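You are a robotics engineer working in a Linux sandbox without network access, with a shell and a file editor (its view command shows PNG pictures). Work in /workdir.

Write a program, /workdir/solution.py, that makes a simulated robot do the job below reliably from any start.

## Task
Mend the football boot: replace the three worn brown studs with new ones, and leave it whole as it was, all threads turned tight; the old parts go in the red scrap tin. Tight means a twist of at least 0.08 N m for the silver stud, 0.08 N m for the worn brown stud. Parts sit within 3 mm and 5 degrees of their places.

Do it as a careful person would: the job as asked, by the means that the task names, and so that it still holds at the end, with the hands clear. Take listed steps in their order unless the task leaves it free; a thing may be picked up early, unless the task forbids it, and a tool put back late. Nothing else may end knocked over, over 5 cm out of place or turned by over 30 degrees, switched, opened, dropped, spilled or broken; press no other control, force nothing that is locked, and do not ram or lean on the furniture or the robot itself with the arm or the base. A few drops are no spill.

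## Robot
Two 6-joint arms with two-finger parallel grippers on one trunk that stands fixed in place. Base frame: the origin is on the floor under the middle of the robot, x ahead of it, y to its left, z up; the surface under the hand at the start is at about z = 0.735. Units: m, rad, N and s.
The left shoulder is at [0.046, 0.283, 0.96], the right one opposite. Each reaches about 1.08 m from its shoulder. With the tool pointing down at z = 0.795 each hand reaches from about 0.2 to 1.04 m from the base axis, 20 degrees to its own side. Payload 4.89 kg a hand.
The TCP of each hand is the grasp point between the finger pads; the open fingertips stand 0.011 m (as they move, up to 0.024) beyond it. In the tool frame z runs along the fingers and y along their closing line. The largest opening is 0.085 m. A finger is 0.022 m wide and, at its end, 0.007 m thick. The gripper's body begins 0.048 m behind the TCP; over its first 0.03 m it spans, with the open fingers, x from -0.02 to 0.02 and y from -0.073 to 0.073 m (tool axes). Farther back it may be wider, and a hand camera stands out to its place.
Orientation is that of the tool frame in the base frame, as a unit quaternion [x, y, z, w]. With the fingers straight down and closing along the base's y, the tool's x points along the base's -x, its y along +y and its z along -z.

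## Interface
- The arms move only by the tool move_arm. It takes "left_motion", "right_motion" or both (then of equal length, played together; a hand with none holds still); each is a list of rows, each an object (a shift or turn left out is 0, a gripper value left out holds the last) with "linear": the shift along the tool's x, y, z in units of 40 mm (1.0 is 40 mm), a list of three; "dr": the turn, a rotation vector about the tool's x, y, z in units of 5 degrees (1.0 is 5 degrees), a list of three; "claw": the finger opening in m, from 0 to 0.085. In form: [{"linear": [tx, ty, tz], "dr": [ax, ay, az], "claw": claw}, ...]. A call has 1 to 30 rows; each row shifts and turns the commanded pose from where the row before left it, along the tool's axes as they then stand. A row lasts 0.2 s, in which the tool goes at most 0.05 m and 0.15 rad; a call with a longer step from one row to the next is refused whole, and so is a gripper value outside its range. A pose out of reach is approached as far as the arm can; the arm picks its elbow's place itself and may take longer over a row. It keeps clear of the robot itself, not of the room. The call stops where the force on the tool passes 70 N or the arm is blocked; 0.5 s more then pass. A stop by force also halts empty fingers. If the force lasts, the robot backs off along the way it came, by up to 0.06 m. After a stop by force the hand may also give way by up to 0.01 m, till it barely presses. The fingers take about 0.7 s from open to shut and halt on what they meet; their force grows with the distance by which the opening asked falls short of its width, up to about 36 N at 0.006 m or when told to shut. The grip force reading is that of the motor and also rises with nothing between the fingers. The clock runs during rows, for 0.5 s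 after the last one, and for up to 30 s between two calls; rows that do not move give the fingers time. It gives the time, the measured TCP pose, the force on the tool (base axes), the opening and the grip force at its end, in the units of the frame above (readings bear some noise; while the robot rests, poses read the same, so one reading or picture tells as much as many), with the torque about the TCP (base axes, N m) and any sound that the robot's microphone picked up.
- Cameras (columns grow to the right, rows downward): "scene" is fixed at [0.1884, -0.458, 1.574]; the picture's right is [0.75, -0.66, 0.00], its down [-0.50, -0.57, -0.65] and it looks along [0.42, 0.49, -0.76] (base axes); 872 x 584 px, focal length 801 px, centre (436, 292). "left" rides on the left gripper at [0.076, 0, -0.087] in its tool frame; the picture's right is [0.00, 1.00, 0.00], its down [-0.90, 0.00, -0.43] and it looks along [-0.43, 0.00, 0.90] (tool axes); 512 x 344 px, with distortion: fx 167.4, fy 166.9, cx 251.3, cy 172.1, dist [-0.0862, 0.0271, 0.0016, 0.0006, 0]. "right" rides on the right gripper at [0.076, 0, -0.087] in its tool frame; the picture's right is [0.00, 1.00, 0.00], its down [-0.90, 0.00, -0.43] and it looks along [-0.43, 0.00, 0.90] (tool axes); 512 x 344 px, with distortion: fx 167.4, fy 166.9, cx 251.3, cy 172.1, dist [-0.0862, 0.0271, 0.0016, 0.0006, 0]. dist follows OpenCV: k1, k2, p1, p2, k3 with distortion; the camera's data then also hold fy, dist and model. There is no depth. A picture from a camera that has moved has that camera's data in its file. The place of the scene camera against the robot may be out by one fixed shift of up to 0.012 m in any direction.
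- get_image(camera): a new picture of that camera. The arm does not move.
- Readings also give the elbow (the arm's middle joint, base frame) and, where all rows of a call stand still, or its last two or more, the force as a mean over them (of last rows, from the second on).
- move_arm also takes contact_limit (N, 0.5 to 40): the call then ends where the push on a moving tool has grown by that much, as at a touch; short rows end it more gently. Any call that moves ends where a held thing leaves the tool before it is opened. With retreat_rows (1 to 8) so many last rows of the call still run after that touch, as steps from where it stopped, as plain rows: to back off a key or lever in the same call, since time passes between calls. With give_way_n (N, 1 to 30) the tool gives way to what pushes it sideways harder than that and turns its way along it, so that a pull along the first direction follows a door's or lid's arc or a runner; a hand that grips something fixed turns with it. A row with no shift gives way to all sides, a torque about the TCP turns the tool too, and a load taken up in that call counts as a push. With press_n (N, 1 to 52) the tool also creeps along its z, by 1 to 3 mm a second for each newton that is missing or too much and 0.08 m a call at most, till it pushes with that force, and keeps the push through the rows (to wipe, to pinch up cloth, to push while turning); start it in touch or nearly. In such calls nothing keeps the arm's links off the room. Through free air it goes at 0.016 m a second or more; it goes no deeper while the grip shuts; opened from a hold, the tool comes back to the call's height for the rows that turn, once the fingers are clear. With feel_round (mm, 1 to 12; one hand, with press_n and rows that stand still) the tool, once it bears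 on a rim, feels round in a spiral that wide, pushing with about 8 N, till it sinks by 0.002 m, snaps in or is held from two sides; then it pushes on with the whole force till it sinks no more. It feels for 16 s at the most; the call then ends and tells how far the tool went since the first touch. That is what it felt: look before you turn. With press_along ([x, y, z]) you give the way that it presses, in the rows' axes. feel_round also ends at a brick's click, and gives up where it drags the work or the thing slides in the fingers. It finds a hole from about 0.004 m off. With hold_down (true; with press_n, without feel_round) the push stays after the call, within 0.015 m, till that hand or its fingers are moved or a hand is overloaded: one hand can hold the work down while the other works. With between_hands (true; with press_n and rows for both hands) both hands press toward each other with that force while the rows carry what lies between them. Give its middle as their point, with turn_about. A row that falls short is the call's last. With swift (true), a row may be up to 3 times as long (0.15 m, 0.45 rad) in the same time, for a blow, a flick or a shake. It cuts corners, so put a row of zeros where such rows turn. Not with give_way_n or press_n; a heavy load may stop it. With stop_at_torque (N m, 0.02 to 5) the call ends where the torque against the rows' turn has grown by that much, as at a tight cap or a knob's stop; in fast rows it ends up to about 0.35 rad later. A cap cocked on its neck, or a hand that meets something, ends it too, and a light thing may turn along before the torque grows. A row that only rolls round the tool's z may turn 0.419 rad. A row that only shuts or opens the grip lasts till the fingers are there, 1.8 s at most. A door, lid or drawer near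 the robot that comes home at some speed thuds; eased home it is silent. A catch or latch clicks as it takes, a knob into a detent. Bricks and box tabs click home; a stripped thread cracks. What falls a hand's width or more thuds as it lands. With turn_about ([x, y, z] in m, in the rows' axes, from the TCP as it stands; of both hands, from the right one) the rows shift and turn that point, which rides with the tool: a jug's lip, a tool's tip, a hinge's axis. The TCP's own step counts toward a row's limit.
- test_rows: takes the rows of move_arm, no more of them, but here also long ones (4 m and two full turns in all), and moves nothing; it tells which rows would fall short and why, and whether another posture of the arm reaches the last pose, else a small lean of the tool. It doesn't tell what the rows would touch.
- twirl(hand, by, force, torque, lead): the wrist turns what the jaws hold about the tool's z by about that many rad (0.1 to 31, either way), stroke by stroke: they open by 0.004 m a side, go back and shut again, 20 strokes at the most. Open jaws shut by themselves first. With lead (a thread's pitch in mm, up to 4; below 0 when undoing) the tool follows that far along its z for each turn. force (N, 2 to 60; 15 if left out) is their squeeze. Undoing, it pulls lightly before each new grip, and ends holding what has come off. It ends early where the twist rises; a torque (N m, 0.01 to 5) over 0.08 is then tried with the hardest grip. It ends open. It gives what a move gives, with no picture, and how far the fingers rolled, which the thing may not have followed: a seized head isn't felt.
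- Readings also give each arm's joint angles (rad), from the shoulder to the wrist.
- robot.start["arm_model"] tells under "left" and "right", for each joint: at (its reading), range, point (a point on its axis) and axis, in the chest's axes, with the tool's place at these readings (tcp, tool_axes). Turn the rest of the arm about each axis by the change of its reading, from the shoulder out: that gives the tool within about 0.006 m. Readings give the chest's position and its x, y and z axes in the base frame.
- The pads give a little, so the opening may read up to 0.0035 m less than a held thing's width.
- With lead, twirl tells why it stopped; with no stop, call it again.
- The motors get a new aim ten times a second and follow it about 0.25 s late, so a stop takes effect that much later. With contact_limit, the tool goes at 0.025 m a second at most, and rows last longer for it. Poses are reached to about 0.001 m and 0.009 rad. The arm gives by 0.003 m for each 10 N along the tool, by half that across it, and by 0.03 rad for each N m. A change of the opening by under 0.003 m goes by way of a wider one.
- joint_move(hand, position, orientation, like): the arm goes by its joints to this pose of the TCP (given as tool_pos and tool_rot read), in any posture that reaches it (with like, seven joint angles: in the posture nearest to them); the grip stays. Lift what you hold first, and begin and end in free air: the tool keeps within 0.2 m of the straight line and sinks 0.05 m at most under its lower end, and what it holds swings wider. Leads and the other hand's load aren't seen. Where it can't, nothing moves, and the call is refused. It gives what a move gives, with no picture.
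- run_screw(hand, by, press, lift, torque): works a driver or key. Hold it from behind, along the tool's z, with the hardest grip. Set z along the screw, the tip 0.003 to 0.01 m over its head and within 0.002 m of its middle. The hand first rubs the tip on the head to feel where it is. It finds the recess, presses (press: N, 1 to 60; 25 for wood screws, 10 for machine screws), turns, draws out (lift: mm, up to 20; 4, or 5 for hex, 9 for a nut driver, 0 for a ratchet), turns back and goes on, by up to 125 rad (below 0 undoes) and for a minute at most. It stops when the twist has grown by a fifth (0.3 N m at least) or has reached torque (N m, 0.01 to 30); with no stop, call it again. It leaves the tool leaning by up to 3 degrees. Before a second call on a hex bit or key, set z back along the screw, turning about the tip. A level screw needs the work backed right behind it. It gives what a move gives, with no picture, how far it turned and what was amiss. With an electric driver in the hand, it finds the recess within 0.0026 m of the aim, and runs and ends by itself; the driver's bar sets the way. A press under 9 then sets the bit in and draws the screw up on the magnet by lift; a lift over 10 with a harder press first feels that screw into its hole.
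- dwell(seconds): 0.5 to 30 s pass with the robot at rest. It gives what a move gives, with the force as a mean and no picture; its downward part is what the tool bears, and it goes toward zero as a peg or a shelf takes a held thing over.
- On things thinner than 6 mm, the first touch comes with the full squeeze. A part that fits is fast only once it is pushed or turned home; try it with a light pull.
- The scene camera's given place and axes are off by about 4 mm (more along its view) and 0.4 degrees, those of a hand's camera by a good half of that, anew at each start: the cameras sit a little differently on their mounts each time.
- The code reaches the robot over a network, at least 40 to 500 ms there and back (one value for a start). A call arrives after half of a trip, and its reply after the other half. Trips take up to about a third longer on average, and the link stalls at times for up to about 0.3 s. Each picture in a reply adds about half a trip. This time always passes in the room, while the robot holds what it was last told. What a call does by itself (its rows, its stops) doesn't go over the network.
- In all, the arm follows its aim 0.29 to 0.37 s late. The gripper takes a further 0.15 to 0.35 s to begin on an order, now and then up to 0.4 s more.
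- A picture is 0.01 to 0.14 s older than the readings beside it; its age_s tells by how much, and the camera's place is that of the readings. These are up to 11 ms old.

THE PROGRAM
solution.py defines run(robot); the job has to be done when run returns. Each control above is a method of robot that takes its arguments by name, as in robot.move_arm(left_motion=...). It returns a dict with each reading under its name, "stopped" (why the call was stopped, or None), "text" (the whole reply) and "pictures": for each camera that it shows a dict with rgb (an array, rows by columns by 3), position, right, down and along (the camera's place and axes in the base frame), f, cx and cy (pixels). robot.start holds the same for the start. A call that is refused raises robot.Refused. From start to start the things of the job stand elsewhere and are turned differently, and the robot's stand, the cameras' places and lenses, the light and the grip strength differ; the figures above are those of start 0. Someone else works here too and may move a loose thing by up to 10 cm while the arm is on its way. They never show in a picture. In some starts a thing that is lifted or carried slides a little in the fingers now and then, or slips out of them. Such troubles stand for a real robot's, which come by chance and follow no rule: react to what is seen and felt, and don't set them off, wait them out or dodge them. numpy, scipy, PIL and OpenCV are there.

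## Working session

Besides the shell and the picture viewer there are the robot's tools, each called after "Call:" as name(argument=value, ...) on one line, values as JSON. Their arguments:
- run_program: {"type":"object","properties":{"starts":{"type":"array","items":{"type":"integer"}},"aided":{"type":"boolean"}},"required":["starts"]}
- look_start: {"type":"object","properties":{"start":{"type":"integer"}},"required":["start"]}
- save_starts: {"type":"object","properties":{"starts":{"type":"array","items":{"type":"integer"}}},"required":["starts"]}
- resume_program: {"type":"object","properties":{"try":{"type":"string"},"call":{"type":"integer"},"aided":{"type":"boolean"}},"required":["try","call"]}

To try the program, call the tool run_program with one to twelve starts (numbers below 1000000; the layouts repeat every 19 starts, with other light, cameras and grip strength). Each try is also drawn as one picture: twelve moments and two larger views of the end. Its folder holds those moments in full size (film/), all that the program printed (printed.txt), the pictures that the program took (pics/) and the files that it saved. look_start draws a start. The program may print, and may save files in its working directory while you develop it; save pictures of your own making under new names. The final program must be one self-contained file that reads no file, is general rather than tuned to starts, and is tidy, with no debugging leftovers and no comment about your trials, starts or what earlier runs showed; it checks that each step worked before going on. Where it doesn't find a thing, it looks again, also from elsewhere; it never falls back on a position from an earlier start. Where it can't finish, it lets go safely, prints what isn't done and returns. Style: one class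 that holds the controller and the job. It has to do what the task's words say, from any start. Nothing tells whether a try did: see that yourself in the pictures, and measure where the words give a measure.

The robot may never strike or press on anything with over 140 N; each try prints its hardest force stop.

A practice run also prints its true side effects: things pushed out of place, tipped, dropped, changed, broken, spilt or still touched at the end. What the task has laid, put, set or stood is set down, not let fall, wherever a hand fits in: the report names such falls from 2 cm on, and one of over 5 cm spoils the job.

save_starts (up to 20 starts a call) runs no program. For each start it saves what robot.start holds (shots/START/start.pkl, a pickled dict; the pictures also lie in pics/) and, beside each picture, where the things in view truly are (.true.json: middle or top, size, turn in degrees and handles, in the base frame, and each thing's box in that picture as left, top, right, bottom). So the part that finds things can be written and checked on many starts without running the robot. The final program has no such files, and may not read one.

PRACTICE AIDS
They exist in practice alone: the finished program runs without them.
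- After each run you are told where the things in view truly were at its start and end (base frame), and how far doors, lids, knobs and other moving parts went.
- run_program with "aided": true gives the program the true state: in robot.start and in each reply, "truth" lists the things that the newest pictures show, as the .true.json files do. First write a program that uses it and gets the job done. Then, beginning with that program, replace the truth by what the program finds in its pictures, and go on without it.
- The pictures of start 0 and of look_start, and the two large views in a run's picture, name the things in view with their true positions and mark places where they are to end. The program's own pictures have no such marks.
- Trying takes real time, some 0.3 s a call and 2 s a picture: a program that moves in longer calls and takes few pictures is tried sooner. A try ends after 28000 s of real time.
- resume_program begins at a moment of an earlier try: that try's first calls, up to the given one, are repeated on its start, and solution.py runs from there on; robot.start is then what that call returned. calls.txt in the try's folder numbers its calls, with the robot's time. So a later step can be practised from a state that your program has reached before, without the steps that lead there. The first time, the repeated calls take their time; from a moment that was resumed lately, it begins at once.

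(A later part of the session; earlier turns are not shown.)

```bash
cd /workdir/dev; cat parts/20_see.py parts/30_room.py
```

```text
    # ---- Pictures

    def develop(self, camera, picture):
        """Prepares a picture: its colours against the table's, and what the fingers hide."""
        light = np.log(cv2.GaussianBlur(picture["rgb"].astype(np.float32), (0, 0), 0.6) + 6)
        view = Record(camera=camera, origin=np.array(picture["position"], float),
                      axes=np.column_stack([picture[key] for key in ("right", "down", "along")]),
                      focal=np.array([picture["f"], picture.get("fy", picture["f"])]),
                      centre=np.array([picture["cx"], picture["cy"]]),
                      dist=picture.get("dist", np.zeros(5)))
        shown = np.ones(light.shape[:2], np.uint8)
        if camera != "scene":
            position, axes = self.pose(camera)
            for part in gripper_parts(self.state[camera + "_finger_gap"])[:12]:
                pixels = self.project(view, position + part @ axes.T).clip(-2000, 2000)
                cv2.fillConvexPoly(shown, cv2.convexHull(pixels.astype(np.int32)), 0)
            shown = cv2.erode(shown, np.ones((15, 15), np.uint8))
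        view.layers = np.dstack([light[..., 0] - light[..., 1], light[..., 2] - light[..., 1],
                                 light.mean(2), shown]).astype(np.float32)
        if camera not in self.table_tint:
            bright = view.layers[(shown > 0) & (view.layers[..., 2] > 4)][:, :2]
            greenish = bright[bright[:, 0] < np.percentile(bright[:, 0], 20)]
            tint = np.median(greenish, 0)
            for _ in range(5):
                tint = np.median(bright[np.abs(bright - tint).max(1) < 0.06], 0)
            self.table_tint[camera] = tint
        view.layers[..., :2] -= self.table_tint[camera]
        return view

    def eye(self, view):
        """The camera's true place and axes."""
        if view.camera != self.hand:
            return view.origin, view.axes
        return view.origin + view.axes @ self.mount[:3], view.axes @ rot(self.mount[3:])

    def project(self, view, points):
        origin, axes = self.eye(view)
        local = (points - origin) @ axes
        depth = np.maximum(local[..., 2], 1e-4)
        x, y = (local[..., 0] / depth).clip(-9, 9), (local[..., 1] / depth).clip(-9, 9)
        k1, k2, p1, p2, k3 = view.dist
        r = np.minimum(x * x + y * y, 5)
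        gain = 1 + r * (k1 + r * (k2 + r * k3))
        bent = np.stack([x * gain + 2 * p1 * x * y + p2 * (r + 2 * x * x),
                         y * gain + 2 * p2 * x * y + p1 * (r + 2 * y * y)], -1)
        return view.centre + view.focal * bent

    def overhead(self, view, middle, span, step):
        """The picture laid flat on the level plane through middle; rows run along x."""
        ticks = np.arange(-span, span + step / 2, step)
        points = middle + combos(ticks, ticks, [0]).reshape(len(ticks), len(ticks), 3)
        pixels = self.project(view, points).astype(np.float32)
        layers = cv2.remap(view.layers, pixels[..., 0], pixels[..., 1], cv2.INTER_LINEAR)
        return Record(red=layers[..., 0], blue=layers[..., 1], light=layers[..., 2],
                      shown=layers[..., 3] > 0.99, points=points, step=step, eye=self.eye(view)[0])

    @staticmethod
    def colour(sheet, name):
        """How surely each point has the named colour, from 0 to 1."""
        red, blue, lit = sheet.red, sheet.blue, ramp(sheet.light, 2.9, 3.3) * sheet.shown
        if name == "table":
            return lit * ramp(np.hypot(red, 0.7 * blue), 0.13, 0.07)
        if name == "yellow":
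            return lit * ramp(blue + 0.6 * red, -0.08, -0.24) * ramp(red, 0.04, 0.1)
        if name == "red":
            return lit * ramp(red, 0.5, 0.7)
        warm = lit * ramp(blue, 0, -0.05) * ramp(red, 0.75, 0.6)
        if name == "wood":
            return warm * ramp(red, 0.1, 0.2) * ramp(blue + 0.6 * red, -0.1, -0.02)
        return warm * ramp(red, 0.21, 0.3)

    @staticmethod
    def cast(sheet, points):
        """The rows and columns of a sheet in which points appear."""
        corner, rays = sheet.points[0, 0], points - sheet.eye
        scale = (corner[2] - sheet.eye[2]) / np.minimum(rays[..., 2:], -0.01)
        return (sheet.eye[:2] + rays[..., :2] * scale - corner[:2]) / sheet.step

    def paint(self, sheet, image, points, value):
        """Fills the silhouette of a convex body."""
        cells = np.rint(16 * self.cast(sheet, points)[:, ::-1]).astype(np.int32)
        cv2.fillConvexPoly(image, cv2.convexHull(np.ascontiguousarray(cells)), value, shift=4)

    def covered(self, sheets, evidence, bodies):
        """The evidence that lies within the silhouettes of each convex body, as an area."""
        ways = ring(1, 0, 24)[:, :2]
        along = ((np.arange(6) + 0.5) / 6)[:, None]
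        total = 0
        for sheet, votes in zip(sheets, evidence):
            shadow = self.cast(sheet, bodies)
            hull = np.take_along_axis(shadow, (shadow @ ways.T).argmax(1)[..., None], 1)
            edge = np.roll(hull, -1, 1) - hull
            rows, columns = np.moveaxis(hull[:, :, None] + along * edge[:, :, None], -1, 0)
            middle = 0 * rows + rows.mean((1, 2), keepdims=True)
            running = np.pad(np.cumsum(votes, 0) - votes / 2, ((0, 0), (1, 1)))
            at_edge, at_middle = (ndimage.map_coordinates(running, [row, columns + 1], order=1, mode="nearest")
                                  for row in (rows, middle))
            total = total + ((at_edge - at_middle).mean(2) * edge[..., 1]).sum(1) * sheet.step ** 2
        return total

    def fit(self, sheets, evidence, body, seeds, stride):
        """Lays a convex body where it covers most evidence. Seeds are rows of x, y, z and yaw."""
        def best(poses):
            scores = np.concatenate([
                self.covered(sheets, evidence,
                             batch[:, None, :3] + body @ spin(batch[:, 3]).transpose(0, 2, 1))
                for batch in np.array_split(poses, len(poses) // 1000 + 1)])
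            return poses[scores.argmax()], scores.max()

        pose, score = best(seeds)
        moves = combos((0, -1, 1), (0, -1, 1), [0], np.array([0, -1, 1]) / np.abs(body).max())
        while stride > 0.1 * MM:
            better, gain = best(pose + moves * stride)
            if gain > score + 1e-9:
                pose, score = better, gain
            else:
                stride /= 2
        return Record(at=pose[:3], yaw=pose[3], score=score / len(sheets))

    def locate(self, views, name, body, middle, span):
        """Finds a large thing of the named colour whose foot is level with middle."""
        top = middle + UP * body[:, 2].max()
        sheets = [self.overhead(view, top, span, max(span / 200, MM)) for view in views]
        own = [self.colour(sheet, name) for sheet in sheets]
        other = [sheet.shown if name == "yellow" else self.colour(sheet, "table") for sheet in sheets]
        evidence = [mine - (1 - mine) * theirs for mine, theirs in zip(own, other)]
        skip = round(12 * MM / sheets[0].step)
        dense = ndimage.uniform_filter(np.sum(evidence, 0), 3 * skip)[::skip, ::skip].ravel()
        spots = sheets[0].points[::skip, ::skip].reshape(-1, 3)[np.argsort(-dense)[:300]]
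        seeds = [(x, y, middle[2], yaw) for x, y, _ in spots for yaw in np.arange(0, 360, 15) * DEG]
        thing = self.fit(sheets, evidence, body, np.array(seeds), 8 * MM)
        thing.match = thing.score / cv2.contourArea(cv2.convexHull(body[:, :2].astype(np.float32)))
        return thing

    def find_boot(self, views, middle, span):
        sole = np.array([(u, v, 0) for u, *edges in OUTLINE for v in edges])
        return self.locate(views, "yellow", sole, np.append(middle[:2], self.table + SOLE_HEIGHT), span)

    def calibrate(self, views):
        """Finds how the hand camera sits on its mount: all views must agree on the sole's lines."""
        local = combos(np.arange(-120, 121, 1.0), np.arange(-45, 46, 1.0), [0]) * MM
        inside = off_sole(local) < -10 * MM
        flat = np.linalg.norm(local[:, None] - SOCKETS, axis=2).min(1) > 16 * MM
        points = placed(self.boot, local[inside & flat])
        expected = np.repeat([2 * MM, 0.25 * DEG], 3)

        def read(images):
            return np.array([ndimage.map_coordinates(image, self.project(view, points).T[::-1], order=1)
                             for view, image in zip(views, images)])

        def disagreement(scaled, images, shown):
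            self.mount = scaled * expected
            values = read(images) * shown
            values /= np.sqrt((values ** 2).sum(1) / (shown.sum(1) + 1))[:, None] + 1e-6
            mean = values.sum(0) / np.maximum(shown.sum(0), 1)
            return np.append((values - mean)[shown], 3 * scaled)

        lines = [cv2.morphologyEx(view.layers[..., 2].copy(), cv2.MORPH_BLACKHAT, np.ones((7, 7)))
                 for view in views]
        for blur in (3, 1):
            images = [ndimage.gaussian_filter(image.astype(float), blur) for image in lines]
            shown = read([view.layers[..., 3] for view in views]) > 0.99
            answer = optimize.least_squares(disagreement, self.mount / expected, loss="soft_l1",
                                            f_scale=0.5, max_nfev=20, args=(images, shown))
            self.mount = answer.x * expected

    def find_brown(self, views, foot):
        """Measures a brown stud that stands near foot; match tells how much of it is there."""
        sheets = [self.overhead(view, foot + UP * HEX_TOP, 24 * MM, 0.5 * MM) for view in views]
        evidence = [2 * self.colour(sheet, "brown") - sheet.shown for sheet in sheets]
        body = stud_corners("brown") + UP * HEX_MIDDLE
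        ticks = np.arange(-6, 7, 2) * MM
        seeds = combos(foot[0] + ticks, foot[1] + ticks, [foot[2]], np.arange(0, 60, 15) * DEG)
        stud = self.fit(sheets, evidence, body, seeds, MM)
        stud.match = stud.score / FLATS ** 2
        return stud

    # ---- Room for the hand

    def solids(self, but=None):
        """All known things as upright solids."""
        sole = self.table + SOLE_HEIGHT
        foot = Record(at=self.boot.at - UP * SOLE_HEIGHT, yaw=self.boot.yaw)
        solids = [block(foot.at, foot.yaw, (0.27, 0.1, SOLE_HEIGHT), "boot")]
        solids += [block(placed(foot, PLATE_AT), foot.yaw, size) for size in PLATES]
        for socket in self.sockets:
            if socket is not but and socket.has:
                at = np.append(socket.at[:2], sole)
                solids += [block(at, 0, (19 * MM, 19 * MM, 12 * MM), "round"),
                           block(at, 0, (12 * MM, 12 * MM, LENGTH[socket.has] - 2 * MM), "round")]
        solids += [block(np.append(stud.at[:2], stud.ground), 0, np.array([22, 22, 23]) * MM, "round")
                   for stud in self.loose if stud is not but]
        if self.holder:
            solids.append(block(self.holder.at, self.holder.yaw, HOLDER))
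        if self.tin:
            solids.append(block(self.tin.at, self.tin.yaw, TIN, "around" if but is self.tin else "box"))
        return solids

    def clearance(self, points, solids):
        """Distance from the solids and from whatever else stands on the bench."""
        nearest = np.full(points.shape[:-1], 0.1)
        if self.floor_plan:
            height = points[..., 2] - self.table
            level = np.searchsorted(LEVELS, height).clip(1, len(LEVELS)) - 1
            beside = self.floor_plan.clutter[(level, *self.plan_cells(points))]
            nearest = np.minimum(nearest, np.maximum(beside, height - LEVELS[-1]))
        for solid in solids:
            low = points[..., 2] < solid.at[2] + solid.size[2] + 0.06
            nearest[low] = np.minimum(nearest[low], distance(solid, points[low]))
        return nearest

    def plan_cells(self, points):
        cells = np.rint((points[..., :2] - self.floor_plan.corner) / self.floor_plan.step).astype(int)
        return tuple(np.moveaxis(cells.clip(0, len(self.floor_plan.bare) - 1), -1, 0))

    def room(self, poses, gap, but=None):
        """The least clearance of hand and wrist at each pose; only the pads may near the table."""
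        positions, axes = map(np.array, zip(*poses))
        parts = gripper_parts(gap)
        if self.held:
            parts.insert(0, self.held.at + ring(9 * MM, 0, 6))
        cloud = np.vstack(parts)
        points = positions[:, None] + cloud @ axes.transpose(0, 2, 1)
        joints = self.posture(positions, axes).joints
        solids = self.solids(but)
        return np.minimum.reduce([self.clearance(points, solids).min(1),
                                  points[:, cloud[:, 2] < -10 * MM, 2].min(1) - self.table,
                                  self.clearance(joints, solids).min(1) - 0.06,
                                  joints[..., 2].min(1) - self.table - 0.07,
                                  SWING - np.abs(joints[..., 1] - self.boot.at[1]).max(1)])

    def roomiest(self, positions, axes, cost, gap, but=None, ample=7 * MM):
        """Index and clearance of the pose with most room, less its cost; more than ample is no gain."""
        order = [i for i in np.argsort(cost) if self.feasible(positions[i], axes[i])]
        best, index, space = -np.inf, None, -np.inf
        for batch in np.array_split(order, len(order) // 40 + 1):
            if not len(batch) or ample - cost[batch[0]] <= best:
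                break
            room = self.room(zip(positions[batch], axes[batch]), gap, but)
            merit = np.minimum(room, ample) - cost[batch] + 4 * np.minimum(room - 2 * MM, 0)
            if merit.max() > best:
                best, index, space = merit.max(), batch[merit.argmax()], room[merit.argmax()]
        return index, space

    def roll_cost(self, positions, axes):
        return 0.1 * MM * np.abs(self.posture(positions, axes).roll - self.posture(*self.aim).roll)

    def unhidden(self, sheet, solids):
        """Where a sheet shows the table's level and not a solid in front of it."""
        free = sheet.shown.astype(np.uint8)
        for solid in solids:
            if solid.shape == "boot":
                body = np.array([(u, v, z) for u, *edges in OUTLINE for v in edges
                                 for z in (0.04, SOLE_HEIGHT)])
            else:
                body = box(solid.size)
            self.paint(sheet, free, placed(solid, body), 0)
        return ndimage.minimum_filter(free, 2 * round(2 * MM / sheet.step) + 1) > 0

    def map_table(self, views):
        """Maps the bare table. Other large things are taken to rise as steeply as a propped leaflet."""
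        middle = self.boot.at - UP * SOLE_HEIGHT
        sheets = [self.overhead(view, middle, 0.5, 2 * MM) for view in views]
        bare = np.max([self.colour(sheet, "table") for sheet in sheets], 0) > 0.5
        points, step, size = sheets[0].points, sheets[0].step, len(bare)
        known = np.min([distance(solid, points) for solid in self.solids()], 0) < 20 * MM
        clutter = cv2.morphologyEx((~bare & ~known).astype(np.float32), cv2.MORPH_OPEN, np.ones((15, 15)))
        hidden = sum(cv2.warpAffine(clutter, cv2.getRotationMatrix2D((size // 2,) * 2, 0, 1 / part),
                                    clutter.shape) for part in np.linspace(0.005, 1, 200)) / 200
        height = 2 * hidden * np.linalg.norm(points - middle, axis=2)
        height = np.maximum(height, ndimage.maximum_filter(height, 9) - 20 * MM)

        def away(taken):
            return step * (ndimage.distance_transform_edt(~taken) - ndimage.distance_transform_edt(taken))

        self.floor_plan = Record(corner=points[0, 0, :2], step=step,
                                 clutter=np.array([away(height > level + MM) for level in LEVELS]),
                                 bare=away(ndimage.binary_opening(~bare, np.ones((2, 2)))))

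    def viewpoints(self, target, count, but=None, heights=(0.045, 0.085, 0.165), pitches=(20, 0, -20, -35)):
        """Poses close to a place from which the camera sees it from different sides."""
        aims = np.array([(-0.22, -0.49, 1), (-0.22, 0.49, 1), (0.1, 0, 1)])
        yaw, which, height, pitch = combos(np.arange(0, 360, 15) * DEG, range(len(aims)), heights,
                                           np.array(pitches) * DEG).T
        axes = tool_axes(yaw, pitch)
        rays = -unit(np.einsum("nij,nj->ni", axes, aims[which.astype(int)]))
        away = (height + axes[:, 2] @ CAMERA) / rays[:, 2]
        positions = target + rays * away[:, None] - axes @ CAMERA
        sight = target + rays[:, None] * np.linspace(0.018, away, 40).T[..., None]
        view = np.minimum(self.clearance(sight, self.solids(but)).min(1), 10 * MM)
        good = self.feasible(positions, axes)
        good[good] = self.room(zip(positions[good], axes[good]), FLATS if self.held else 0.0) > 9 * MM
        merit = 200 * view - 10 * away - 0.5 * np.abs(pitch) - 2 * ramp(rays[:, 2], 0.8, 0.55)
        chosen, roll, last = [], self.posture(positions, axes).roll, self.posture(*self.aim).roll
        for _ in range(count if good.any() else 0):
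            apart = np.min([np.linalg.norm(rays - rays[i], axis=1) for i in chosen] or [0], 0)
            score = merit + 3 * np.minimum(apart, 0.75) - 0.1 * np.abs(roll - last)
            chosen.append(np.where(good, score, -np.inf).argmax())
            last = roll[chosen[-1]]
        return [(positions[i], axes[i]) for i in chosen]

    def snap(self, camera=None):
        camera = camera or self.hand
        self.state.update(self.robot.get_image(camera=camera))
        return self.develop(camera, self.state["pictures"][camera])

    def views_from(self, poses):
        views = []
        for position, axes in poses:
            self.travel(position, axes, None if self.held else 0.0)
            views.append(self.snap())
        return views
```

```bash
cd /workdir/dev; cat parts/40_studs.py parts/50_job.py
```

```text
    # ---- Loose studs

    @staticmethod
    def off_tint(sheet, free):
        """The colours of a sheet against those of the surface close by."""
        size = 2 * round(18 * MM / sheet.step) + 1
        layers = []
        for layer in (sheet.red, sheet.blue):
            filled = np.where(free, layer, np.median(layer[free]) if free.any() else 0)
            usual = cv2.medianBlur((128 + 100 * filled).clip(0, 255).round().astype(np.uint8), size)
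            layers.append(filled - (usual / 100 - 1.28))
        return layers

    def spot_studs(self, views):
        """Small things on the table that may be studs, the likeliest first."""
        solids, middle = self.solids(), self.boot.at + UP * (HEX_TOP - SOLE_HEIGHT)
        sums, weight = {"silver": 0, "brown": 0}, 0.3
        for view in views:
            sheet = self.overhead(view, middle, 0.45, 1.5 * MM)
            free = self.unhidden(sheet, solids)
            free &= ~ndimage.maximum_filter(self.colour(sheet, "red") > 0.3, 7)
            seen = [ndimage.uniform_filter(free.astype(float), size) for size in (9, 27)]
            trust = seen[0] ** 2 * unit(sheet.eye - sheet.points)[..., 2] ** 4
            weight = weight + trust
            red, blue = self.off_tint(sheet, free)
            for kind, evidence in (("silver", ramp(np.minimum(red, 2 * blue), 0.02, 0.12)),
                                   ("brown", ramp(red, 0.2, 0.35) * ramp(blue, 0, -0.05))):
                inner, outer = (ndimage.uniform_filter(evidence, size) / (part + 0.05)
                                for size, part in zip((9, 27), seen))
                sums[kind] = sums[kind] + trust * (inner - 1.5 * outer)
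        clear = self.floor_plan.clutter[(0, *self.plan_cells(sheet.points))] > 8 * MM
        best = np.maximum(sums["silver"], sums["brown"]) / weight * clear
        peaks = np.argwhere((best == ndimage.maximum_filter(best, 17)) & (best > 0.12))
        studs = [Record(at=sheet.points[cell], ground=self.table, score=best[cell], tries=0,
                        kind=max(sums, key=lambda kind: sums[kind][cell]))
                 for cell in map(tuple, peaks)]
        return sorted(studs, key=lambda stud: -stud.score)

    def draw_stud(self, sheet, pieces, middle, axes, mirror):
        """How a stud would stand out. A silver one does so where it does not mirror the table."""
        image = np.zeros(sheet.red.shape, np.float32)
        ray = unit(middle - sheet.eye)
        for index in (0, 1, 2) if ray @ axes[:, 2] < 0 else (2, 1, 0):
            corners, faces, normals = pieces[index]
            cells = np.rint(16 * self.cast(sheet, middle + corners @ axes.T)[:, ::-1]).astype(np.int32)
            facing = normals @ (ray @ axes)
            shine = np.interp(ray[2] - 2 * facing * (normals @ axes[2]), SH[0], SH[1])
            shine = np.minimum(shine, 1 if index else SH[2]) if mirror else np.ones(len(faces))
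            for face in np.flatnonzero(facing < 0):
                cv2.fillConvexPoly(image, cells[faces[face]], shine[face], shift=4)
        return 1 - np.exp(-SH[3] * cv2.GaussianBlur(image, (0, 0), SH[4] * MM / sheet.step))

    def measure_stud(self, views, stud, span=30 * MM):
        """Finds just where and how a stud rests near the place where it was thought to be."""
        step, solids = 0.6 * MM, self.solids(stud)
        middle = np.append(stud.at[:2], stud.ground + HEX_MIDDLE)
        pieces = stud_faces(stud.kind)
        scenes = []
        for view in views:
            sheet = self.overhead(view, middle, span + 21 * MM, step)
            free = self.unhidden(sheet, solids)
            evidence = ramp(np.hypot(*self.off_tint(sheet, free)), 0.02, SH[5])
            scenes.append((self.overhead(view, middle, 21 * MM, step), free.astype(np.float32),
                           evidence.astype(np.float32)))
        found = []
        for tilt in RESTING[stud.kind]:
            for yaw in np.arange(0, 60 if np.sin(tilt) < 0.1 else 360, 7.5) * DEG:
                axes = stud_axes(tilt, yaw)
                centre = np.append(middle[:2], stud.ground + rest_height(stud.kind, tilt))
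                gain = expected = 0
                for sheet, free, evidence in scenes:
                    image = self.draw_stud(sheet, pieces, centre, axes, stud.kind == "silver")
                    expected = expected + cv2.matchTemplate(free, image ** 2, cv2.TM_CCORR)
                    gain = gain + 2 * cv2.matchTemplate(evidence, image, cv2.TM_CCORR)
                gain = gain - expected
                cell = np.unravel_index(gain.argmax(), gain.shape)
                near = tuple(slice(first, first + len(image)) for first in cell)
                present = sum((evidence[near] ** 2).sum() for _, _, evidence in scenes)
                found.append(Record(at=centre + np.append(np.array(cell) * step - span, 0), tilt=tilt,
                                    yaw=yaw, gain=gain[cell], ratio=present / expected[cell],
                                    match=gain[cell] / (max(present, expected[cell]) + 20)))
        return sorted(found, key=lambda pose: -pose.gain)

    # ---- Getting to know the bench

    def begin(self):
        """Finds the boot, chooses the hand that works on it and measures the height of the sole."""
        views = [self.develop(camera, picture) for camera, picture in self.state["pictures"].items()]
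        self.boot = self.find_boot(views, np.array([0.65, 0]), 0.6)
        near, far = sorted(self.arms, key=lambda hand: np.linalg.norm(self.arms[hand].base - self.boot.at))
        self.use(far)
        rest = self.arm.base + (0.3, self.arm.offset, 0.33)
        self.move(rest, self.rolled(rest, 0))
        self.use(near)
        for _ in range(3):
            over = self.boot.at + UP * 0.19
            self.move(over, self.leaned(over, self.rolled(over, 0)), claw=0.0)
            wide = self.snap()
            self.boot = self.find_boot([wide], self.boot.at, 0.4)
            if self.boot.match > 0.4 and np.linalg.norm((self.boot.at - over)[:2]) < 0.08:
                break
        else:
            raise RuntimeError("the boot was not found")
        waist = placed(self.boot, WAIST)
        self.move(waist + UP * 0.055, self.leaned(waist + UP * 0.055, self.rolled(waist, 0)))
        if not self.shift(-0.05, step=2 * MM, contact_limit=2):
            raise RuntimeError("the sole was not felt where it was seen")
        self.table = self.pose()[0][2] - FINGERTIP - SOLE_HEIGHT
        self.shift(0.06)
        self.boot = self.find_boot([wide], self.boot.at, 0.2)
        views = [wide] + self.circle_boot()
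        self.calibrate(views)
        self.boot = self.find_boot(views, self.boot.at, 0.2)
        self.find_sockets(views)
        self.take_stock(views)

    def circle_boot(self):
        """Four views that look down past both ends of the boot on both its sides."""
        poses = []
        for roll in np.array([2.35, 0.8, -0.8, -2.35]) * (1 if self.posture(*self.aim).roll > 0 else -1):
            over = self.boot.at + UP * 0.085
            facing = self.rolled(over, roll)[:, 0] @ spin(self.boot.yaw)[:, 0]
            over = placed(self.boot, (0.05 if facing > 0 else -0.07, 0, 0.085))
            poses.append((over, self.leaned(over, self.rolled(over, roll))))
        return self.views_from(poses)

    def find_sockets(self, views):
        """Tells the brown studs from the silver ones and sets the boot's place by them."""
        feet = SOCKETS + UP * (BOSS - SHANK)
        studs = [self.find_brown(views, foot) for foot in placed(self.boot, feet)]
        worn = np.array([stud.match > 0.35 for stud in studs])
        if worn.sum() > 1:
            seen, model = np.array([stud.at for stud in studs])[worn], feet[worn]
            spread = (seen - seen.mean(0)) @ (1, 1j, 0), (model - model.mean(0)) @ (1, -1j, 0)
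            self.boot.yaw = np.angle(spread[0] @ spread[1])
            self.boot.at = seen.mean(0) - spin(self.boot.yaw) @ model.mean(0)
        self.sockets = [Record(at=foot, has="brown" if old else "silver", tight=False, tries=0,
                               turned=THREAD, yaw=stud.yaw if old else self.boot.yaw)
                        for foot, stud, old in zip(placed(self.boot, feet), studs, worn)]

    def take_stock(self, views):
        """Finds the tin, the holder, the bare table and all that may be a loose stud."""
        middle = self.boot.at - UP * SOLE_HEIGHT
        tin = self.locate(views, "red", box(TIN), middle, 0.42)
        holder = self.locate(views, "wood", box(HOLDER), middle, 0.35)
        self.tin = tin if tin.match > 0.15 else None
        self.holder = holder if holder.match > 0.25 else None
        self.loose = []
        self.map_table(views)
        self.loose = self.spot_studs(views)
```

```bash
cd /workdir/dev; cat parts/60_work.py parts/70_mend.py parts/90_run.py
```

```text
    # ---- Taking and setting down

    def choose_grasp(self, stud, tilt):
        """A pose in which to take a stud by its hexagon such that it can be set down at tilt."""
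        if np.sin(stud.tilt) < 0.1:
            yaws = np.arange(0, 360, 7.5) * DEG
        else:
            yaws = np.array([0, np.pi])
        yaw, pitch, aside = combos(yaws, np.arange(-50, 66, 5) * DEG, np.array([0, -2, 2, -4, 4]) * MM).T
        after = pitch + (stud.tilt - tilt) * np.sign(np.cos(yaw))
        depth = np.full(len(yaw), 4 * MM)
        for lean, height in ((pitch, rest_height(stud.kind, stud.tilt) - 0.3 * MM),
                             (after, rest_height(stud.kind, tilt) + 0.3 * MM)):
            spare = height - PAD * np.abs(np.sin(lean)) - aside * np.sin(lean)
            depth = np.minimum(depth, spare / np.maximum(np.cos(lean), 0.1))
        axes = tool_axes(stud.yaw + yaw, pitch)
        inside = np.column_stack([aside, 0 * aside, FINGERTIP - depth])
        positions = stud.at - np.einsum("nij,nj->ni", axes, inside)
        cost = self.roll_cost(positions, axes) + 0.2 * np.abs(aside) + 2 * (4 * MM - depth)
        cost += 2 * MM * (pitch != 0) + 2 * MM * np.abs(pitch)
        if np.sin(stud.tilt) < 0.1:
            cost += 4 * MM * np.abs(wrap(yaw - 30 * DEG, 60 * DEG))
        good = (depth > 2 * MM) & (after > -51 * DEG) & (after < 66 * DEG)
        index, room = self.roomiest(positions[good], axes[good], cost[good] - cost[good].min(), OPEN, stud)
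        if room < 0:
            return None
        return Record(at=positions[good][index], axes=axes[good][index], pitch=after[good][index],
                      inside=inside[good][index], tilt=tilt, room=room)

    def pick(self, stud):
        """Looks at a loose stud and takes it."""
        views = self.views_from(self.viewpoints(np.append(stud.at[:2], stud.ground + HEX_MIDDLE), 3, stud))
        seen = self.measure_stud(views, stud)[0]
        if seen.match < 0.5:
            self.loose.remove(stud)
            return
        stud.at, stud.tilt, stud.yaw = seen.at, seen.tilt, seen.yaw
        better = stud.tilt if stud.kind == "brown" else np.pi / 2 if stud.tilt > 91 * DEG else 0.0
        grasp = self.choose_grasp(stud, better) or self.choose_grasp(stud, stud.tilt)
        if not grasp:
            raise RuntimeError(f"there is no room to take a {stud.kind} stud")
        left = self.approach(grasp.at, grasp.axes, OPEN, stud)
        if left is not None and left > 2.5 * MM:
            raise RuntimeError("the fingers met something on their way to a stud")
        self.trim(grasp.at, contact_limit=2.5)
        position, axes = self.pose()
        if not 0.9 * FLATS < self.grip(0.0) < 1.22 * FLATS:
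            raise RuntimeError("the fingers did not close on a stud's hexagon")
        self.loose.remove(stud)
        self.held = Record(kind=stud.kind, at=(stud.at - position) @ axes * (1, 0, 1), tilt=grasp.tilt,
                           pitch=grasp.pitch, ready=stud.tilt == 0 and grasp.pitch == 0)
        self.shift(0.025, step=8 * MM)

    def set_down(self, spots, costs, ground, pitches, but=None):
        """Lowers the held stud on the best of some spots till it touches. Returns the height left."""
        which, yaw, pitch = combos(range(len(spots)), np.arange(0, 360, 15) * DEG, pitches).T
        which = which.astype(int)
        axes = tool_axes(yaw, pitch)
        middles = spots[which] * (1, 1, 0) + UP * (ground + rest_height(self.held.kind, self.held.tilt))
        positions = middles - axes @ self.held.at
        cost = self.roll_cost(positions, axes) + costs[which] + 8 * MM * np.abs(pitch)
        index, room = self.roomiest(positions, axes, cost - cost.min(), OPEN, but, 12 * MM)
        if room < 2 * MM:
            raise RuntimeError("there is no room to set a stud down")
        left = self.approach(positions[index] - UP * 12 * MM, axes[index], None, but)
        if left is None:
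            raise RuntimeError("the stud found no ground where it was to be set down")
        return left - 12 * MM

    def release(self):
        self.held = None
        self.grip(OPEN)
        self.shift(0.025, step=5 * MM)

    def put_aside(self):
        """Sets the held stud on a free part of the table, from where it is easily taken again."""
        ticks = np.arange(-0.3, 0.31, 0.025)
        spots = (self.boot.at * (1, 1, 0) + UP * (self.table + 5 * MM)) + combos(ticks, ticks, [0])
        space = np.minimum(self.clearance(spots, self.solids()), self.floor_plan.bare[self.plan_cells(spots)])
        handy = np.abs(np.linalg.norm((spots - self.arm.base)[:, :2], axis=1) - 0.55)
        cost = 0.2 * np.maximum(0.08 - space, 0) + 0.01 * (handy + np.linalg.norm(spots - self.aim[0], axis=1))
        best = np.argsort(cost)[:40]
        self.set_down(spots[best], cost[best], self.table, [self.held.pitch])
        position, axes = self.pose()
        self.loose.insert(0, Record(at=position + axes @ self.held.at, ground=self.table, kind=self.held.kind))
        self.release()

    def discard(self):
        """Sets the held stud down in the tin."""
        views = self.views_from(self.viewpoints(self.tin.at + UP * TIN[2], 2, self.tin, heights=[0.14], pitches=[0]))
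        tin = self.locate(views, "red", box(TIN), self.tin.at, 0.22)
        if tin.match < 0.15:
            raise RuntimeError("the tin is not where it was")
        tin.yaw = self.tin.yaw + wrap(tin.yaw - self.tin.yaw, np.pi)
        self.tin = tin
        local = combos(np.arange(-14, 15, 7), np.arange(-30, 31, 6), [0]) * MM
        others = np.reshape(self.scrap, (-1, 1, 3))
        crowd = ramp(np.linalg.norm(local - others, axis=2), 28 * MM, 12 * MM).sum(0)
        left = self.set_down(placed(tin, local), 10 * MM * crowd, self.table + TIN_WALL,
                             np.array([0, -20, 20]) * DEG, tin)
        if left > 18 * MM:
            raise RuntimeError("the stud met the rim of the tin")
        self.scrap.append(within(tin, self.pads()) * (1, 1, 0))
        self.release()

    # ---- Threads

    def take_hold(self, socket, roll):
        """Closes the fingers on two flats of a mounted stud, with the wrist near the given roll."""
        position = socket.at + UP * (GRIP_HEIGHT + PITCH * (THREAD - socket.turned))
        axes = self.rolled(position, roll)
        skew = wrap(socket.yaw - np.arctan2(axes[1, 0], axes[0, 0]), 60 * DEG)
        axes = spin(skew) @ axes
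        if np.linalg.norm(self.aim[0] - position) < 6 * MM:
            self.roll(self.posture(position, axes).roll - self.posture(*self.aim).roll, claw=OPEN)
            self.move(self.aim[0], axes)
        elif self.approach(position, axes, OPEN, socket) is not None:
            raise RuntimeError("the fingers met something on their way to a mounted stud")
        self.trim(position)
        if not 0.9 * FLATS < self.grip(0.0) < 1.22 * FLATS:
            raise RuntimeError("the fingers did not close on a mounted stud")
        self.centre(socket)

    def centre(self, socket):
        """Shut fingers tell where a socket's axis is, along their closing line."""
        axes = self.pose()[1]
        line = axes[:, 1] * (1, 1, 0)
        socket.at = socket.at + line * ((self.pads() - socket.at) @ line)
        socket.yaw = np.arctan2(axes[1, 0], axes[0, 0])

    def turn(self, socket, angle, **options):
        """Turns the gripped stud, following its thread. Returns why it stopped early."""
        before = self.posture(*self.pose()).roll
        stopped = self.roll(angle, -PITCH * angle, **options)
        socket.turned = np.clip(socket.turned + self.posture(*self.pose()).roll - before, 0, THREAD)
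        self.centre(socket)
        return stopped

    def threaded(self):
        """Tries the gripped stud with a light pull; if it comes away, the hand stays up."""
        before = self.pose()[0][2]
        self.shift(5 * MM, step=2 * MM)
        if self.feel("mean force") > -2 and self.pose()[0][2] > before + 2 * MM:
            return False
        self.shift(-5 * MM)
        return True

    def unscrew(self, socket):
        for _ in range(12):
            self.take_hold(socket, STROKE / 2 - 0.15)
            self.turn(socket, -STROKE / 2 - 0.15 - self.posture(*self.aim).roll)
            if socket.turned < 2 * STROKE and not self.threaded():
                break
            self.grip(OPEN)
        else:
            raise RuntimeError("a stud does not come out")
        self.held = Record(kind=socket.has, at=UP * (GRIP_HEIGHT - HEX_MIDDLE), tilt=0.0, pitch=0.0, ready=False)
        socket.has, socket.turned = None, 0.0
        self.shift(0.025)

    def start_thread(self, socket):
        """Feels the held stud into a socket and turns it till the thread has taken."""
        touch = socket.at + UP * (SHANK + HEX_MIDDLE)
        axes = self.rolled(touch + UP * FINGERTIP, -STROKE / 2)
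        position = touch - axes @ self.held.at
        left = self.approach(position + UP * 8 * MM, axes)
        if left is None:
            self.trim(position + UP * 8 * MM)
            left = self.lower(position - UP * 5 * MM, 13 * MM)
        if left is None:
            raise RuntimeError("the stud did not meet its socket")
        self.follow([self.aim] * 3, press_n=6, feel_round=4)
        position, axes = self.aim = self.pose()
        turns = spin(-np.linspace(0, 150 * DEG, 21)[1:])
        self.follow([(socket.at + turn @ (position - socket.at), turn @ axes) for turn in turns], press_n=4)
        self.aim = self.pose()
        if not self.threaded():
            self.held.ready = False
            raise RuntimeError("the thread did not take")
        self.held = None
        socket.has, socket.turned, socket.tight = "silver", 150 * DEG, False
        self.centre(socket)
        self.grip(OPEN)

    def tighten(self, socket):
        """Runs a stud down and turns it till the wrist feels that it is tight."""
        for _ in range(14):
            self.take_hold(socket, -STROKE / 2 + 0.15 if socket.turned < THREAD else 0.0)
            angle = STROKE / 2 + 0.15 - self.posture(*self.aim).roll
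            step = 0.3 if socket.turned + angle < THREAD - 100 * DEG else 0.08
            if self.turn(socket, angle, step=step, stop_at_torque=0.15):
                for _ in range(6):
                    socket.tight = self.feel("moment", 3) > TIGHT
                    if socket.tight:
                        return self.release()
                    self.turn(socket, 1.5 * DEG)
            self.grip(OPEN)
        raise RuntimeError("a stud does not get tight")

    # ---- The job

    def survey(self):
        self.take_stock(self.circle_boot())

    def next_step(self):
        """Does the next thing that is to be done. Returns False when there is none."""
        worn = [socket for socket in self.sockets if socket.has == "brown"]
        slack = [socket for socket in self.sockets if socket.has == "silver" and not socket.tight]
        empty = [socket for socket in self.sockets if not socket.has]
        spare = [stud for stud in self.loose if stud.kind == "silver"]
        if self.held and self.held.kind == "brown":
            self.discard()
        elif self.held and self.held.ready:
            self.start_thread(empty[0])
            self.tighten(empty[0])
        elif self.held:
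            self.put_aside()
        elif worn:
            self.unscrew(worn[0])
        elif slack:
            self.tighten(slack[0])
        elif empty and spare:
            self.pick(spare[0])
        elif empty:
            self.survey()
        else:
            return False
        return True

    def mend(self):
        self.begin()
        for _ in range(30):
            try:
                if not self.next_step():
                    break
            except RuntimeError as trouble:
                print(trouble)
                if not self.held:
                    self.grip(OPEN)
                self.shift(0.03)
        over = self.boot.at + UP * 0.15
        self.travel(over, self.leaned(over, self.rolled(over, 0)))

def run(robot):
    Cobbler(robot).mend()
```

```bash
cd /workdir/dev; cat dbg.py x3.py off.py; ls ../runs
```

```text
import pickle, time, sys
np.set_printoptions(precision=4, suppress=True, linewidth=200)
class Dev(Cobbler):
    n=0; truth=None; tag=''; calls=0
    def stack(self,skip=1):
        f=sys._getframe(skip+1); names=[]
        while f and len(names)<4:
            if f.f_code.co_name in ('run','mend'): break
            if f.f_code.co_name not in('move','shift','<module>','next_step','follow') and (not names or names[-1]!=f.f_code.co_name): names.append(f.f_code.co_name)
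            f=f.f_back
        return '<'.join(names)
    def follow(self,poses,claw=None,**o):
        try:
            return super().follow(poses,claw,**o)
        finally:
            s=self.state; h=self.hand; p,R=self.pose(); t=''
            if s.get('truth'):
                self.truth=s['truth']
                c=[x for x in s['truth'] if 'stud' in x['name'] and 'holder' not in x['name'] and np.linalg.norm(np.array(x['centre'])-self.pads())<0.02]
                t=' '.join('T%s%s y%d t%d f%s'%(x['name'][0],x['centre'],x['yaw'],x['tilt'],x['foot_top_z'][0]) for x in c)
            self.log('%.0f'%s['time'],self.stack(),len(poses),p,'e',((p-poses[-1][0])*1000).round(1),'lean %.1f'%np.degrees(np.arccos(min(1,-R[2,2]))),'q %.2f'%s[h+'_joint angles'][6],'gap',s[h+'_finger_gap'],'F',s[h+'_wrist_force'],'Mz',s[h+'_moment'][2],list(o.values()) or '',(s['stopped'] or '').replace('stopped in ','').replace(' (right hand)','')[:50],t)
    def feel(self,name,count=1):
        v=super().feel(name,count); self.log('   feel',name,round(v,3)); return v
    def log(self,*a):
        with open('log.txt','a') as f: print(*a,file=f)
    def snap(self,camera=None):
        v=super().snap(camera); s=self.state; self.n+=1
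        if s.get('truth'): self.truth=s['truth']
        pickle.dump({'pic':dict(s['pictures'][v.camera]),'r':{k:x for k,x in s.items() if k not in('pictures','text')},'mount':self.mount,'table':self.table,'tag':self.stack(),
                     'world':pickle.dumps({k:getattr(self,k) for k in('boot','tin','holder','sockets','loose','table_tint','held','scrap')})},open('p%03d.pkl'%self.n,'wb'))
        v.n=self.n; self.log('   PIC',self.n)
        return v
    def measure_stud(self,views,stud,*a,**k):
        F=super().measure_stud(views,stud,*a,**k); f=F[0] if isinstance(F,list) else F
        T=[x for x in self.truth or [] if 'stud' in x['name'] and np.linalg.norm(np.array(x['centre'])-f.at)<0.04]
        self.log('   MEASURE',stud.kind,[v.n for v in views],f.at,'t%d y%d m%.2f'%(round(f.tilt/DEG),f.yaw/DEG,f.match),[(x['centre'],x['yaw'],x['tilt']) for x in T])
        return F
    def choose_grasp(self,stud,tilt):
        g=super().choose_grasp(stud,tilt)
        self.log('   GRASP to t%d'%round(tilt/DEG),g and ('after %d'%round(g.pitch/DEG),g.inside*1000,'room %.1f'%(g.room*1000)))
        return g
    def take_stock(self,views):
        super().take_stock(views)
        self.log('   STOCK tin',self.tin and (self.tin.at,round(self.tin.yaw/DEG),round(self.tin.match,2)),[(s.kind[0],s.at[:2].round(3).tolist(),round(float(s.score),2)) for s in self.loose])
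def run(robot):
    pickle.dump(dict(robot.start),open('start.pkl','wb'))
    b=Dev(robot); b.mend()
    print([(s.has,bool(s.tight)) for s in b.sockets])
class Drop(Dev):
    def true_of(s,at,kind,r=0.03):
        T=[x for x in s.truth if x['name'].endswith('stud') and kind in x['name'] and np.linalg.norm((np.array(x['centre'])-at)[:2])<r]
        return min(T,key=lambda x:np.linalg.norm((np.array(x['centre'])-at)[:2])) if T else None
    def measure_stud(s,views,stud,*a,**k):
        F=super().measure_stud(views,stud,*a,**k); t=s.true_of(stud.at,stud.kind)
        with open('data.txt','a') as f: print(repr(([v.n for v in views],stud.kind,t)),file=f)
        if t:
            G=[f for f in F if abs(f.tilt/DEG-t['tilt'])<8]
            if G: G[0].match=max(G[0].match,0.6); return G
        return F
def run(robot):
    pickle.dump(dict(robot.start),open('start.pkl','wb'))
    b=Drop(robot); b.begin(); rng=np.random.default_rng(int(b.table*1e7+b.boot.at[0]*1e6))
    b.loose=b.loose[:3]
    def drop():
        kind=b.held.kind
        for _ in range(200):
            p=b.boot.at*(1,1,0)+(rng.uniform(-0.19,-0.1),rng.uniform(-0.1,0.25),b.table+0.01)
            if b.clearance(p[None],b.solids())[0]>0.04: break
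        p[2]=b.table+rng.choice([0.08,0.18,0.18]); A=b.rolled(p,rng.uniform(-2,2))@rot((0,rng.uniform(-0.3,0.3),0))
        b.travel(p,A); at=b.pads(); b.held=None; b.grip(0.03); b.feel('moment',2)
        o=at*(1,1,0)+UP*1.03; b.travel(o,b.rolled(o,0),0.0); b.snap()
        T=[x for x in b.truth if x['name'].endswith('stud') and kind in x['name'] and x['centre'][2]<0.8 and all(np.linalg.norm((np.array(x['centre'])-s.at)[:2])>0.008 for s in b.loose)]
        print('drop',kind,round(at[2]-b.table,2),[(((np.array(t['centre'])-at)[:2]*1000).round().tolist(),t['centre'][2],t['tilt']) for t in T])
        if T: b.loose.insert(0,Record(at=np.array(T[0]['centre']),ground=b.table,kind=kind))
        return bool(T)
    def cycle(n):
        for _ in range(n):
            try:
                if b.held and (b.held.ready or b.held.kind=='brown'): drop()
                elif b.held:
                    t=b.held.tilt; b.put_aside(); b.snap(); x=b.true_of(b.loose[0].at,'silver',0.05); print('  put',round(t/DEG),'->',x and x['tilt'])
                    if x: b.loose[0].at=np.array(x['centre'])
                else: b.pick(b.loose[0])
            except RuntimeError as e:
                print(' ',str(e)[:70])
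                if not b.held: b.grip(OPEN); b.loose.append(b.loose.pop(0))
                b.shift(0.03)
    cycle(18)
    while b.held: cycle(1)
    b.unscrew([s for s in b.sockets if s.has=='brown'][0]); cycle(6)
import sys,glob,pickle,time,types
sys.path.insert(0,'/workdir/dev')
import numpy as np, cv2
np.set_printoptions(precision=2,suppress=True,linewidth=200)
def load(f): return pickle.load(open(f,'rb'))
def source():
    return ''.join(open(f).read() for f in sorted(glob.glob('/workdir/dev/parts/*.py')))
G={}; exec(compile(source(),'sol','exec'),G); globals().update({k:v for k,v in G.items() if not k.startswith('__')})
def make(start):
    return Cobbler(types.SimpleNamespace(start=start))
def view(b,f,cam='right'):
    d=load(f); b.state.update(d['r']); return b.develop(cam,d['pic'])

def world(b,D):
    b.mount=D['mount']; b.table=D['table']
    for k,v in pickle.loads(D['world']).items(): setattr(b,k,v)
def scene(run,ns):
    d=glob.glob('/workdir/runs/'+run)[0]
    b=make(load(d+'/start.pkl')); b.use('right'); V=[]
    for n in ns:
        f=d+'/p%03d.pkl'%n; D=load(f); world(b,D); v=view(b,f); v.rgb=D['pic']['rgb']; V.append(v)
    return b,V
def crop(b,v,at,half=22,size=200,gain=None):
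    c=b.project(v,np.array(at)); s=size/(2*half)
    M=np.array([[s,0,size/2-s*c[0]],[0,s,size/2-s*c[1]]])
    im=cv2.warpAffine(v.rgb,M,(size,size),flags=cv2.INTER_CUBIC)[...,::-1].astype(float)
    return (255*(im/max(np.percentile(im,99.5),1))**0.7).clip(0,255).astype(np.uint8)
002_start1
003_start0
004_start0
005_start0
006_start0
007_start0
008_start0
009_start0
010_start0
011_start0
012_start11
013_start19
013_start20
013_start22
013_start24
013_start25
013_start28
013_start29
013_start31
013_start32
013_start35
014_start38
014_start39
014_start41
014_start43
014_start50
014_start51
014_start54
014_start55
015_start39
016_start39
016_start8
017_start57
017_start58
017_start60
017_start61
017_start62
017_start63
017_start64
017_start69
017_start70
017_start72
017_start73
017_start74
018_start78
018_start81
018_start84
018_start85
018_start86
018_start89
```

```bash
cd /workdir/runs; for s in 81 89 85 86; do echo == $s; grep -E "MEASURE|GRASP" 018_start$s/log.txt | cut -c1-170 | head -24; done
```

```text
== 81
   MEASURE silver [6, 7, 8] [0.4868 0.0859 0.7438] t108 y330 m0.62 [([0.49, 0.085, 0.743], -115.0, 108)]
   GRASP to t90 ('after 18', array([ 0. ,  0. , 19.5]), 'room 28.5')
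   MEASURE silver [10, 11, 12] [0.4274 0.0002 0.743 ] t90 y330 m0.70 [([0.431, -0.001, 0.743], -120.0, 90)]
   GRASP to t0 ('after 65', array([-2.    , -0.    , 21.1019]), 'room 36.0')
   MEASURE silver [14, 15, 16] [0.4274 0.     0.7442] t0 y45 m0.79 [([0.428, 0.0, 0.746], -163.0, 0)]
   GRASP to t0 ('after 0', array([ 0. ,  0. , 19.5]), 'room 40.0')
   MEASURE silver [18, 19, 20] [ 0.498  -0.1418  0.7438] t108 y315 m0.71 [([0.501, -0.143, 0.743], 18.0, 108)]
   GRASP to t90 ('after 18', array([ 0. ,  0. , 19.5]), 'room 40.0')
   MEASURE silver [22, 23, 24] [ 0.5016 -0.1004  0.743 ] t90 y330 m0.70 [([0.504, -0.101, 0.743], 60.0, 90)]
   GRASP to t0 None
   GRASP to t90 ('after 0', array([ 0. ,  0. , 19.5]), 'room 40.0')
   MEASURE silver [26, 27, 28] [ 0.5016 -0.1004  0.743 ] t90 y330 m0.63 [([0.504, -0.101, 0.743], 60.0, 90)]
   GRASP to t0 None
   GRASP to t90 ('after 0', array([ 0. ,  0. , 19.5]), 'room 40.0')
   MEASURE silver [30, 31, 32] [ 0.502  -0.0998  0.743 ] t90 y330 m0.72 [([0.505, -0.101, 0.743], 60.0, 90)]
   GRASP to t0 None
   GRASP to t90 ('after 0', array([ 0. ,  0. , 19.5]), 'room 40.0')
   MEASURE silver [34, 35, 36] [ 0.502  -0.1004  0.743 ] t90 y330 m0.64 [([0.505, -0.101, 0.743], 61.0, 90)]
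   GRASP to t0 None
   GRASP to t90 ('after 0', array([ 0. ,  0. , 19.5]), 'room 40.0')
   MEASURE silver [38, 39, 40] [ 0.5026 -0.1004  0.743 ] t90 y330 m0.69 [([0.505, -0.101, 0.743], 60.0, 90)]
   GRASP to t0 None
   GRASP to t90 ('after 0', array([ 0. ,  0. , 19.5]), 'room 40.0')
   MEASURE brown [43, 44, 45] [0.4584 0.1394 0.7413] t180 y52 m0.86 [([0.459, 0.14, 0.743], -103.0, 180)]
== 89
   MEASURE silver [6, 7, 8] [0.6688 0.0926 0.743 ] t90 y75 m0.78 [([0.67, 0.094, 0.743], 156.0, 90)]
   GRASP to t0 ('after 65', array([-2.    , -0.    , 21.1019]), 'room 2.4')
   MEASURE silver [10, 11, 12] [0.5524 0.0516 0.7442] t0 y29 m0.77 [([0.553, 0.051, 0.746], 177.0, 0)]
   GRASP to t0 ('after 0', array([ 0. ,  0. , 19.5]), 'room 40.0')
   MEASURE silver [14, 15, 16] [0.5294 0.1886 0.7482] t180 y29 m0.83 [([0.53, 0.188, 0.746], -69.0, 180)]
   GRASP to t90 ('after 65', array([-4. , -0. , 19.5]), 'room 38.9')
   MEASURE silver [18, 19, 20] [0.4228 0.0004 0.743 ] t90 y285 m0.74 [([0.424, -0.002, 0.743], -166.0, 90)]
   GRASP to t0 None
   GRASP to t90 ('after 0', array([ 0. ,  0. , 19.5]), 'room 40.0')
   MEASURE silver [22, 23, 24] [0.4268 0.0004 0.743 ] t90 y285 m0.72 [([0.428, -0.002, 0.743], -165.0, 90)]
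   GRASP to t0 None
   GRASP to t90 ('after 0', array([ 0. ,  0. , 19.5]), 'room 40.0')
   MEASURE silver [26, 27, 28] [ 0.4284 -0.0006  0.743 ] t90 y285 m0.76 [([0.429, -0.003, 0.743], -165.0, 90)]
   GRASP to t0 None
   GRASP to t90 ('after 0', array([ 0. ,  0. , 19.5]), 'room 40.0')
   MEASURE silver [30, 31, 32] [ 0.4268 -0.      0.743 ] t90 y285 m0.73 [([0.428, -0.003, 0.743], -165.0, 90)]
   GRASP to t0 None
   GRASP to t90 ('after 0', array([ 0. ,  0. , 19.5]), 'room 40.0')
   MEASURE silver [34, 35, 36] [ 0.4274 -0.      0.743 ] t90 y285 m0.74 [([0.428, -0.003, 0.743], -165.0, 90)]
   GRASP to t0 None
   GRASP to t90 ('after 0', array([ 0. ,  0. , 19.5]), 'room 40.0')
   MEASURE silver [38, 39, 40] [0.4268 0.0004 0.743 ] t90 y285 m0.76 [([0.428, -0.002, 0.743], -165.0, 90)]
   GRASP to t0 None
   GRASP to t90 ('after 0', array([ 0. ,  0. , 19.5]), 'room 40.0')
== 85
   MEASURE silver [6, 7, 8] [ 0.4774 -0.0846  0.7444] t0 y52 m0.84 [([0.478, -0.085, 0.746], -36.0, 0)]
   GRASP to t0 ('after 0', array([-2. , -0. , 19.5]), 'room 6.4')
   MEASURE silver [10, 11, 12] [0.4054 0.0774 0.744 ] t108 y277 m0.58 [([0.406, 0.075, 0.743], -172.0, 108)]
   GRASP to t90 ('after 18', array([ 0. ,  0. , 19.5]), 'room 40.0')
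   MEASURE silver [14, 15, 16] [0.3758 0.028  0.7432] t90 y285 m0.65 [([0.377, 0.025, 0.743], -165.0, 90)]
   GRASP to t0 ('after 65', array([-2.    , -0.    , 21.1019]), 'room 36.0')
   MEASURE silver [18, 19, 20] [0.3764 0.0262 0.7444] t0 y52 m0.82 [([0.377, 0.025, 0.746], -150.0, 0)]
   GRASP to t0 ('after 0', array([ 0. ,  0. , 19.5]), 'room 40.0')
   MEASURE silver [22, 23, 24] [ 0.414  -0.0234  0.7432] t90 y352 m0.75 [([0.417, -0.024, 0.743], -98.0, 90)]
   GRASP to t0 None
   GRASP to t90 ('after 0', array([ 0. ,  0. , 19.5]), 'room 32.1')
   MEASURE silver [26, 27, 28] [ 0.4266 -0.0234  0.7432] t90 y345 m0.67 [([0.429, -0.024, 0.743], -105.0, 90)]
   GRASP to t0 None
   GRASP to t90 ('after 0', array([ 0. ,  0. , 19.5]), 'room 40.0')
   MEASURE silver [30, 31, 32] [ 0.429  -0.0254  0.7432] t90 y345 m0.64 [([0.432, -0.026, 0.743], -106.0, 90)]
   GRASP to t0 None
   GRASP to t90 ('after 0', array([ 0. ,  0. , 19.5]), 'room 18.1')
   MEASURE silver [34, 35, 36] [ 0.427  -0.0244  0.7432] t90 y345 m0.68 [([0.43, -0.025, 0.743], -106.0, 90)]
   GRASP to t0 None
   GRASP to t90 ('after 0', array([ 0. ,  0. , 19.5]), 'room 40.0')
   MEASURE silver [38, 39, 40] [ 0.4276 -0.0234  0.7432] t90 y345 m0.66 [([0.43, -0.024, 0.743], -105.0, 90)]
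   GRASP to t0 None
   GRASP to t90 ('after 0', array([ 0. ,  0. , 19.5]), 'room 19.7')
   MEASURE brown [43, 44, 45] [0.3878 0.0886 0.7432] t90 y14 m0.89 [([0.386, 0.088, 0.743], -77.0, 90)]
== 86
   MEASURE silver [6, 7, 8] [0.5154 0.0984 0.7442] t0 y7 m0.37 [([0.516, 0.098, 0.746], -79.0, 0)]
   GRASP to t0 ('after 0', array([ 0. ,  0. , 19.5]), 'room 6.4')
   MEASURE silver [10, 11, 12] [ 0.4388 -0.0096  0.7438] t108 y285 m0.66 [([0.44, -0.012, 0.743], -138.0, 108)]
   GRASP to t90 ('after -18', array([ 0. ,  0. , 19.5]), 'room 30.6')
   MEASURE silver [14, 15, 16] [ 0.4296 -0.0048  0.7438] t108 y300 m0.57 [([0.432, -0.006, 0.743], -121.0, 108)]
   GRASP to t90 ('after 18', array([ 0. ,  0. , 19.5]), 'room 40.0')
   MEASURE silver [18, 19, 20] [0.4266 0.0008 0.743 ] t90 y315 m0.66 [([0.429, -0.001, 0.743], -135.0, 90)]
   GRASP to t0 None
   GRASP to t90 ('after 0', array([ 0. ,  0. , 19.5]), 'room 40.0')
   MEASURE silver [22, 23, 24] [ 0.4276 -0.0014  0.743 ] t90 y315 m0.63 [([0.43, -0.002, 0.743], -135.0, 90)]
   GRASP to t0 None
   GRASP to t90 ('after 0', array([ 0. ,  0. , 19.5]), 'room 33.2')
   MEASURE silver [26, 27, 28] [0.427  0.0004 0.743 ] t90 y315 m0.68 [([0.43, -0.002, 0.743], -135.0, 90)]
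   GRASP to t0 None
   GRASP to t90 ('after 0', array([ 0. ,  0. , 19.5]), 'room 40.0')
   MEASURE silver [30, 31, 32] [ 0.4286 -0.0022  0.743 ] t90 y315 m0.65 [([0.431, -0.004, 0.743], -135.0, 90)]
   GRASP to t0 None
   GRASP to t90 ('after 0', array([ 0. ,  0. , 19.5]), 'room 32.2')
   MEASURE silver [34, 35, 36] [ 0.4286 -0.0018  0.743 ] t90 y315 m0.66 [([0.431, -0.003, 0.743], -135.0, 90)]
   GRASP to t0 None
   GRASP to t90 ('after 0', array([ 0. ,  0. , 19.5]), 'room 40.0')
   MEASURE silver [38, 39, 40] [ 0.4266 -0.0008  0.743 ] t90 y315 m0.62 [([0.429, -0.002, 0.743], -135.0, 90)]
   GRASP to t0 None
   GRASP to t90 ('after 0', array([ 0. ,  0. , 19.5]), 'room 34.2')
```

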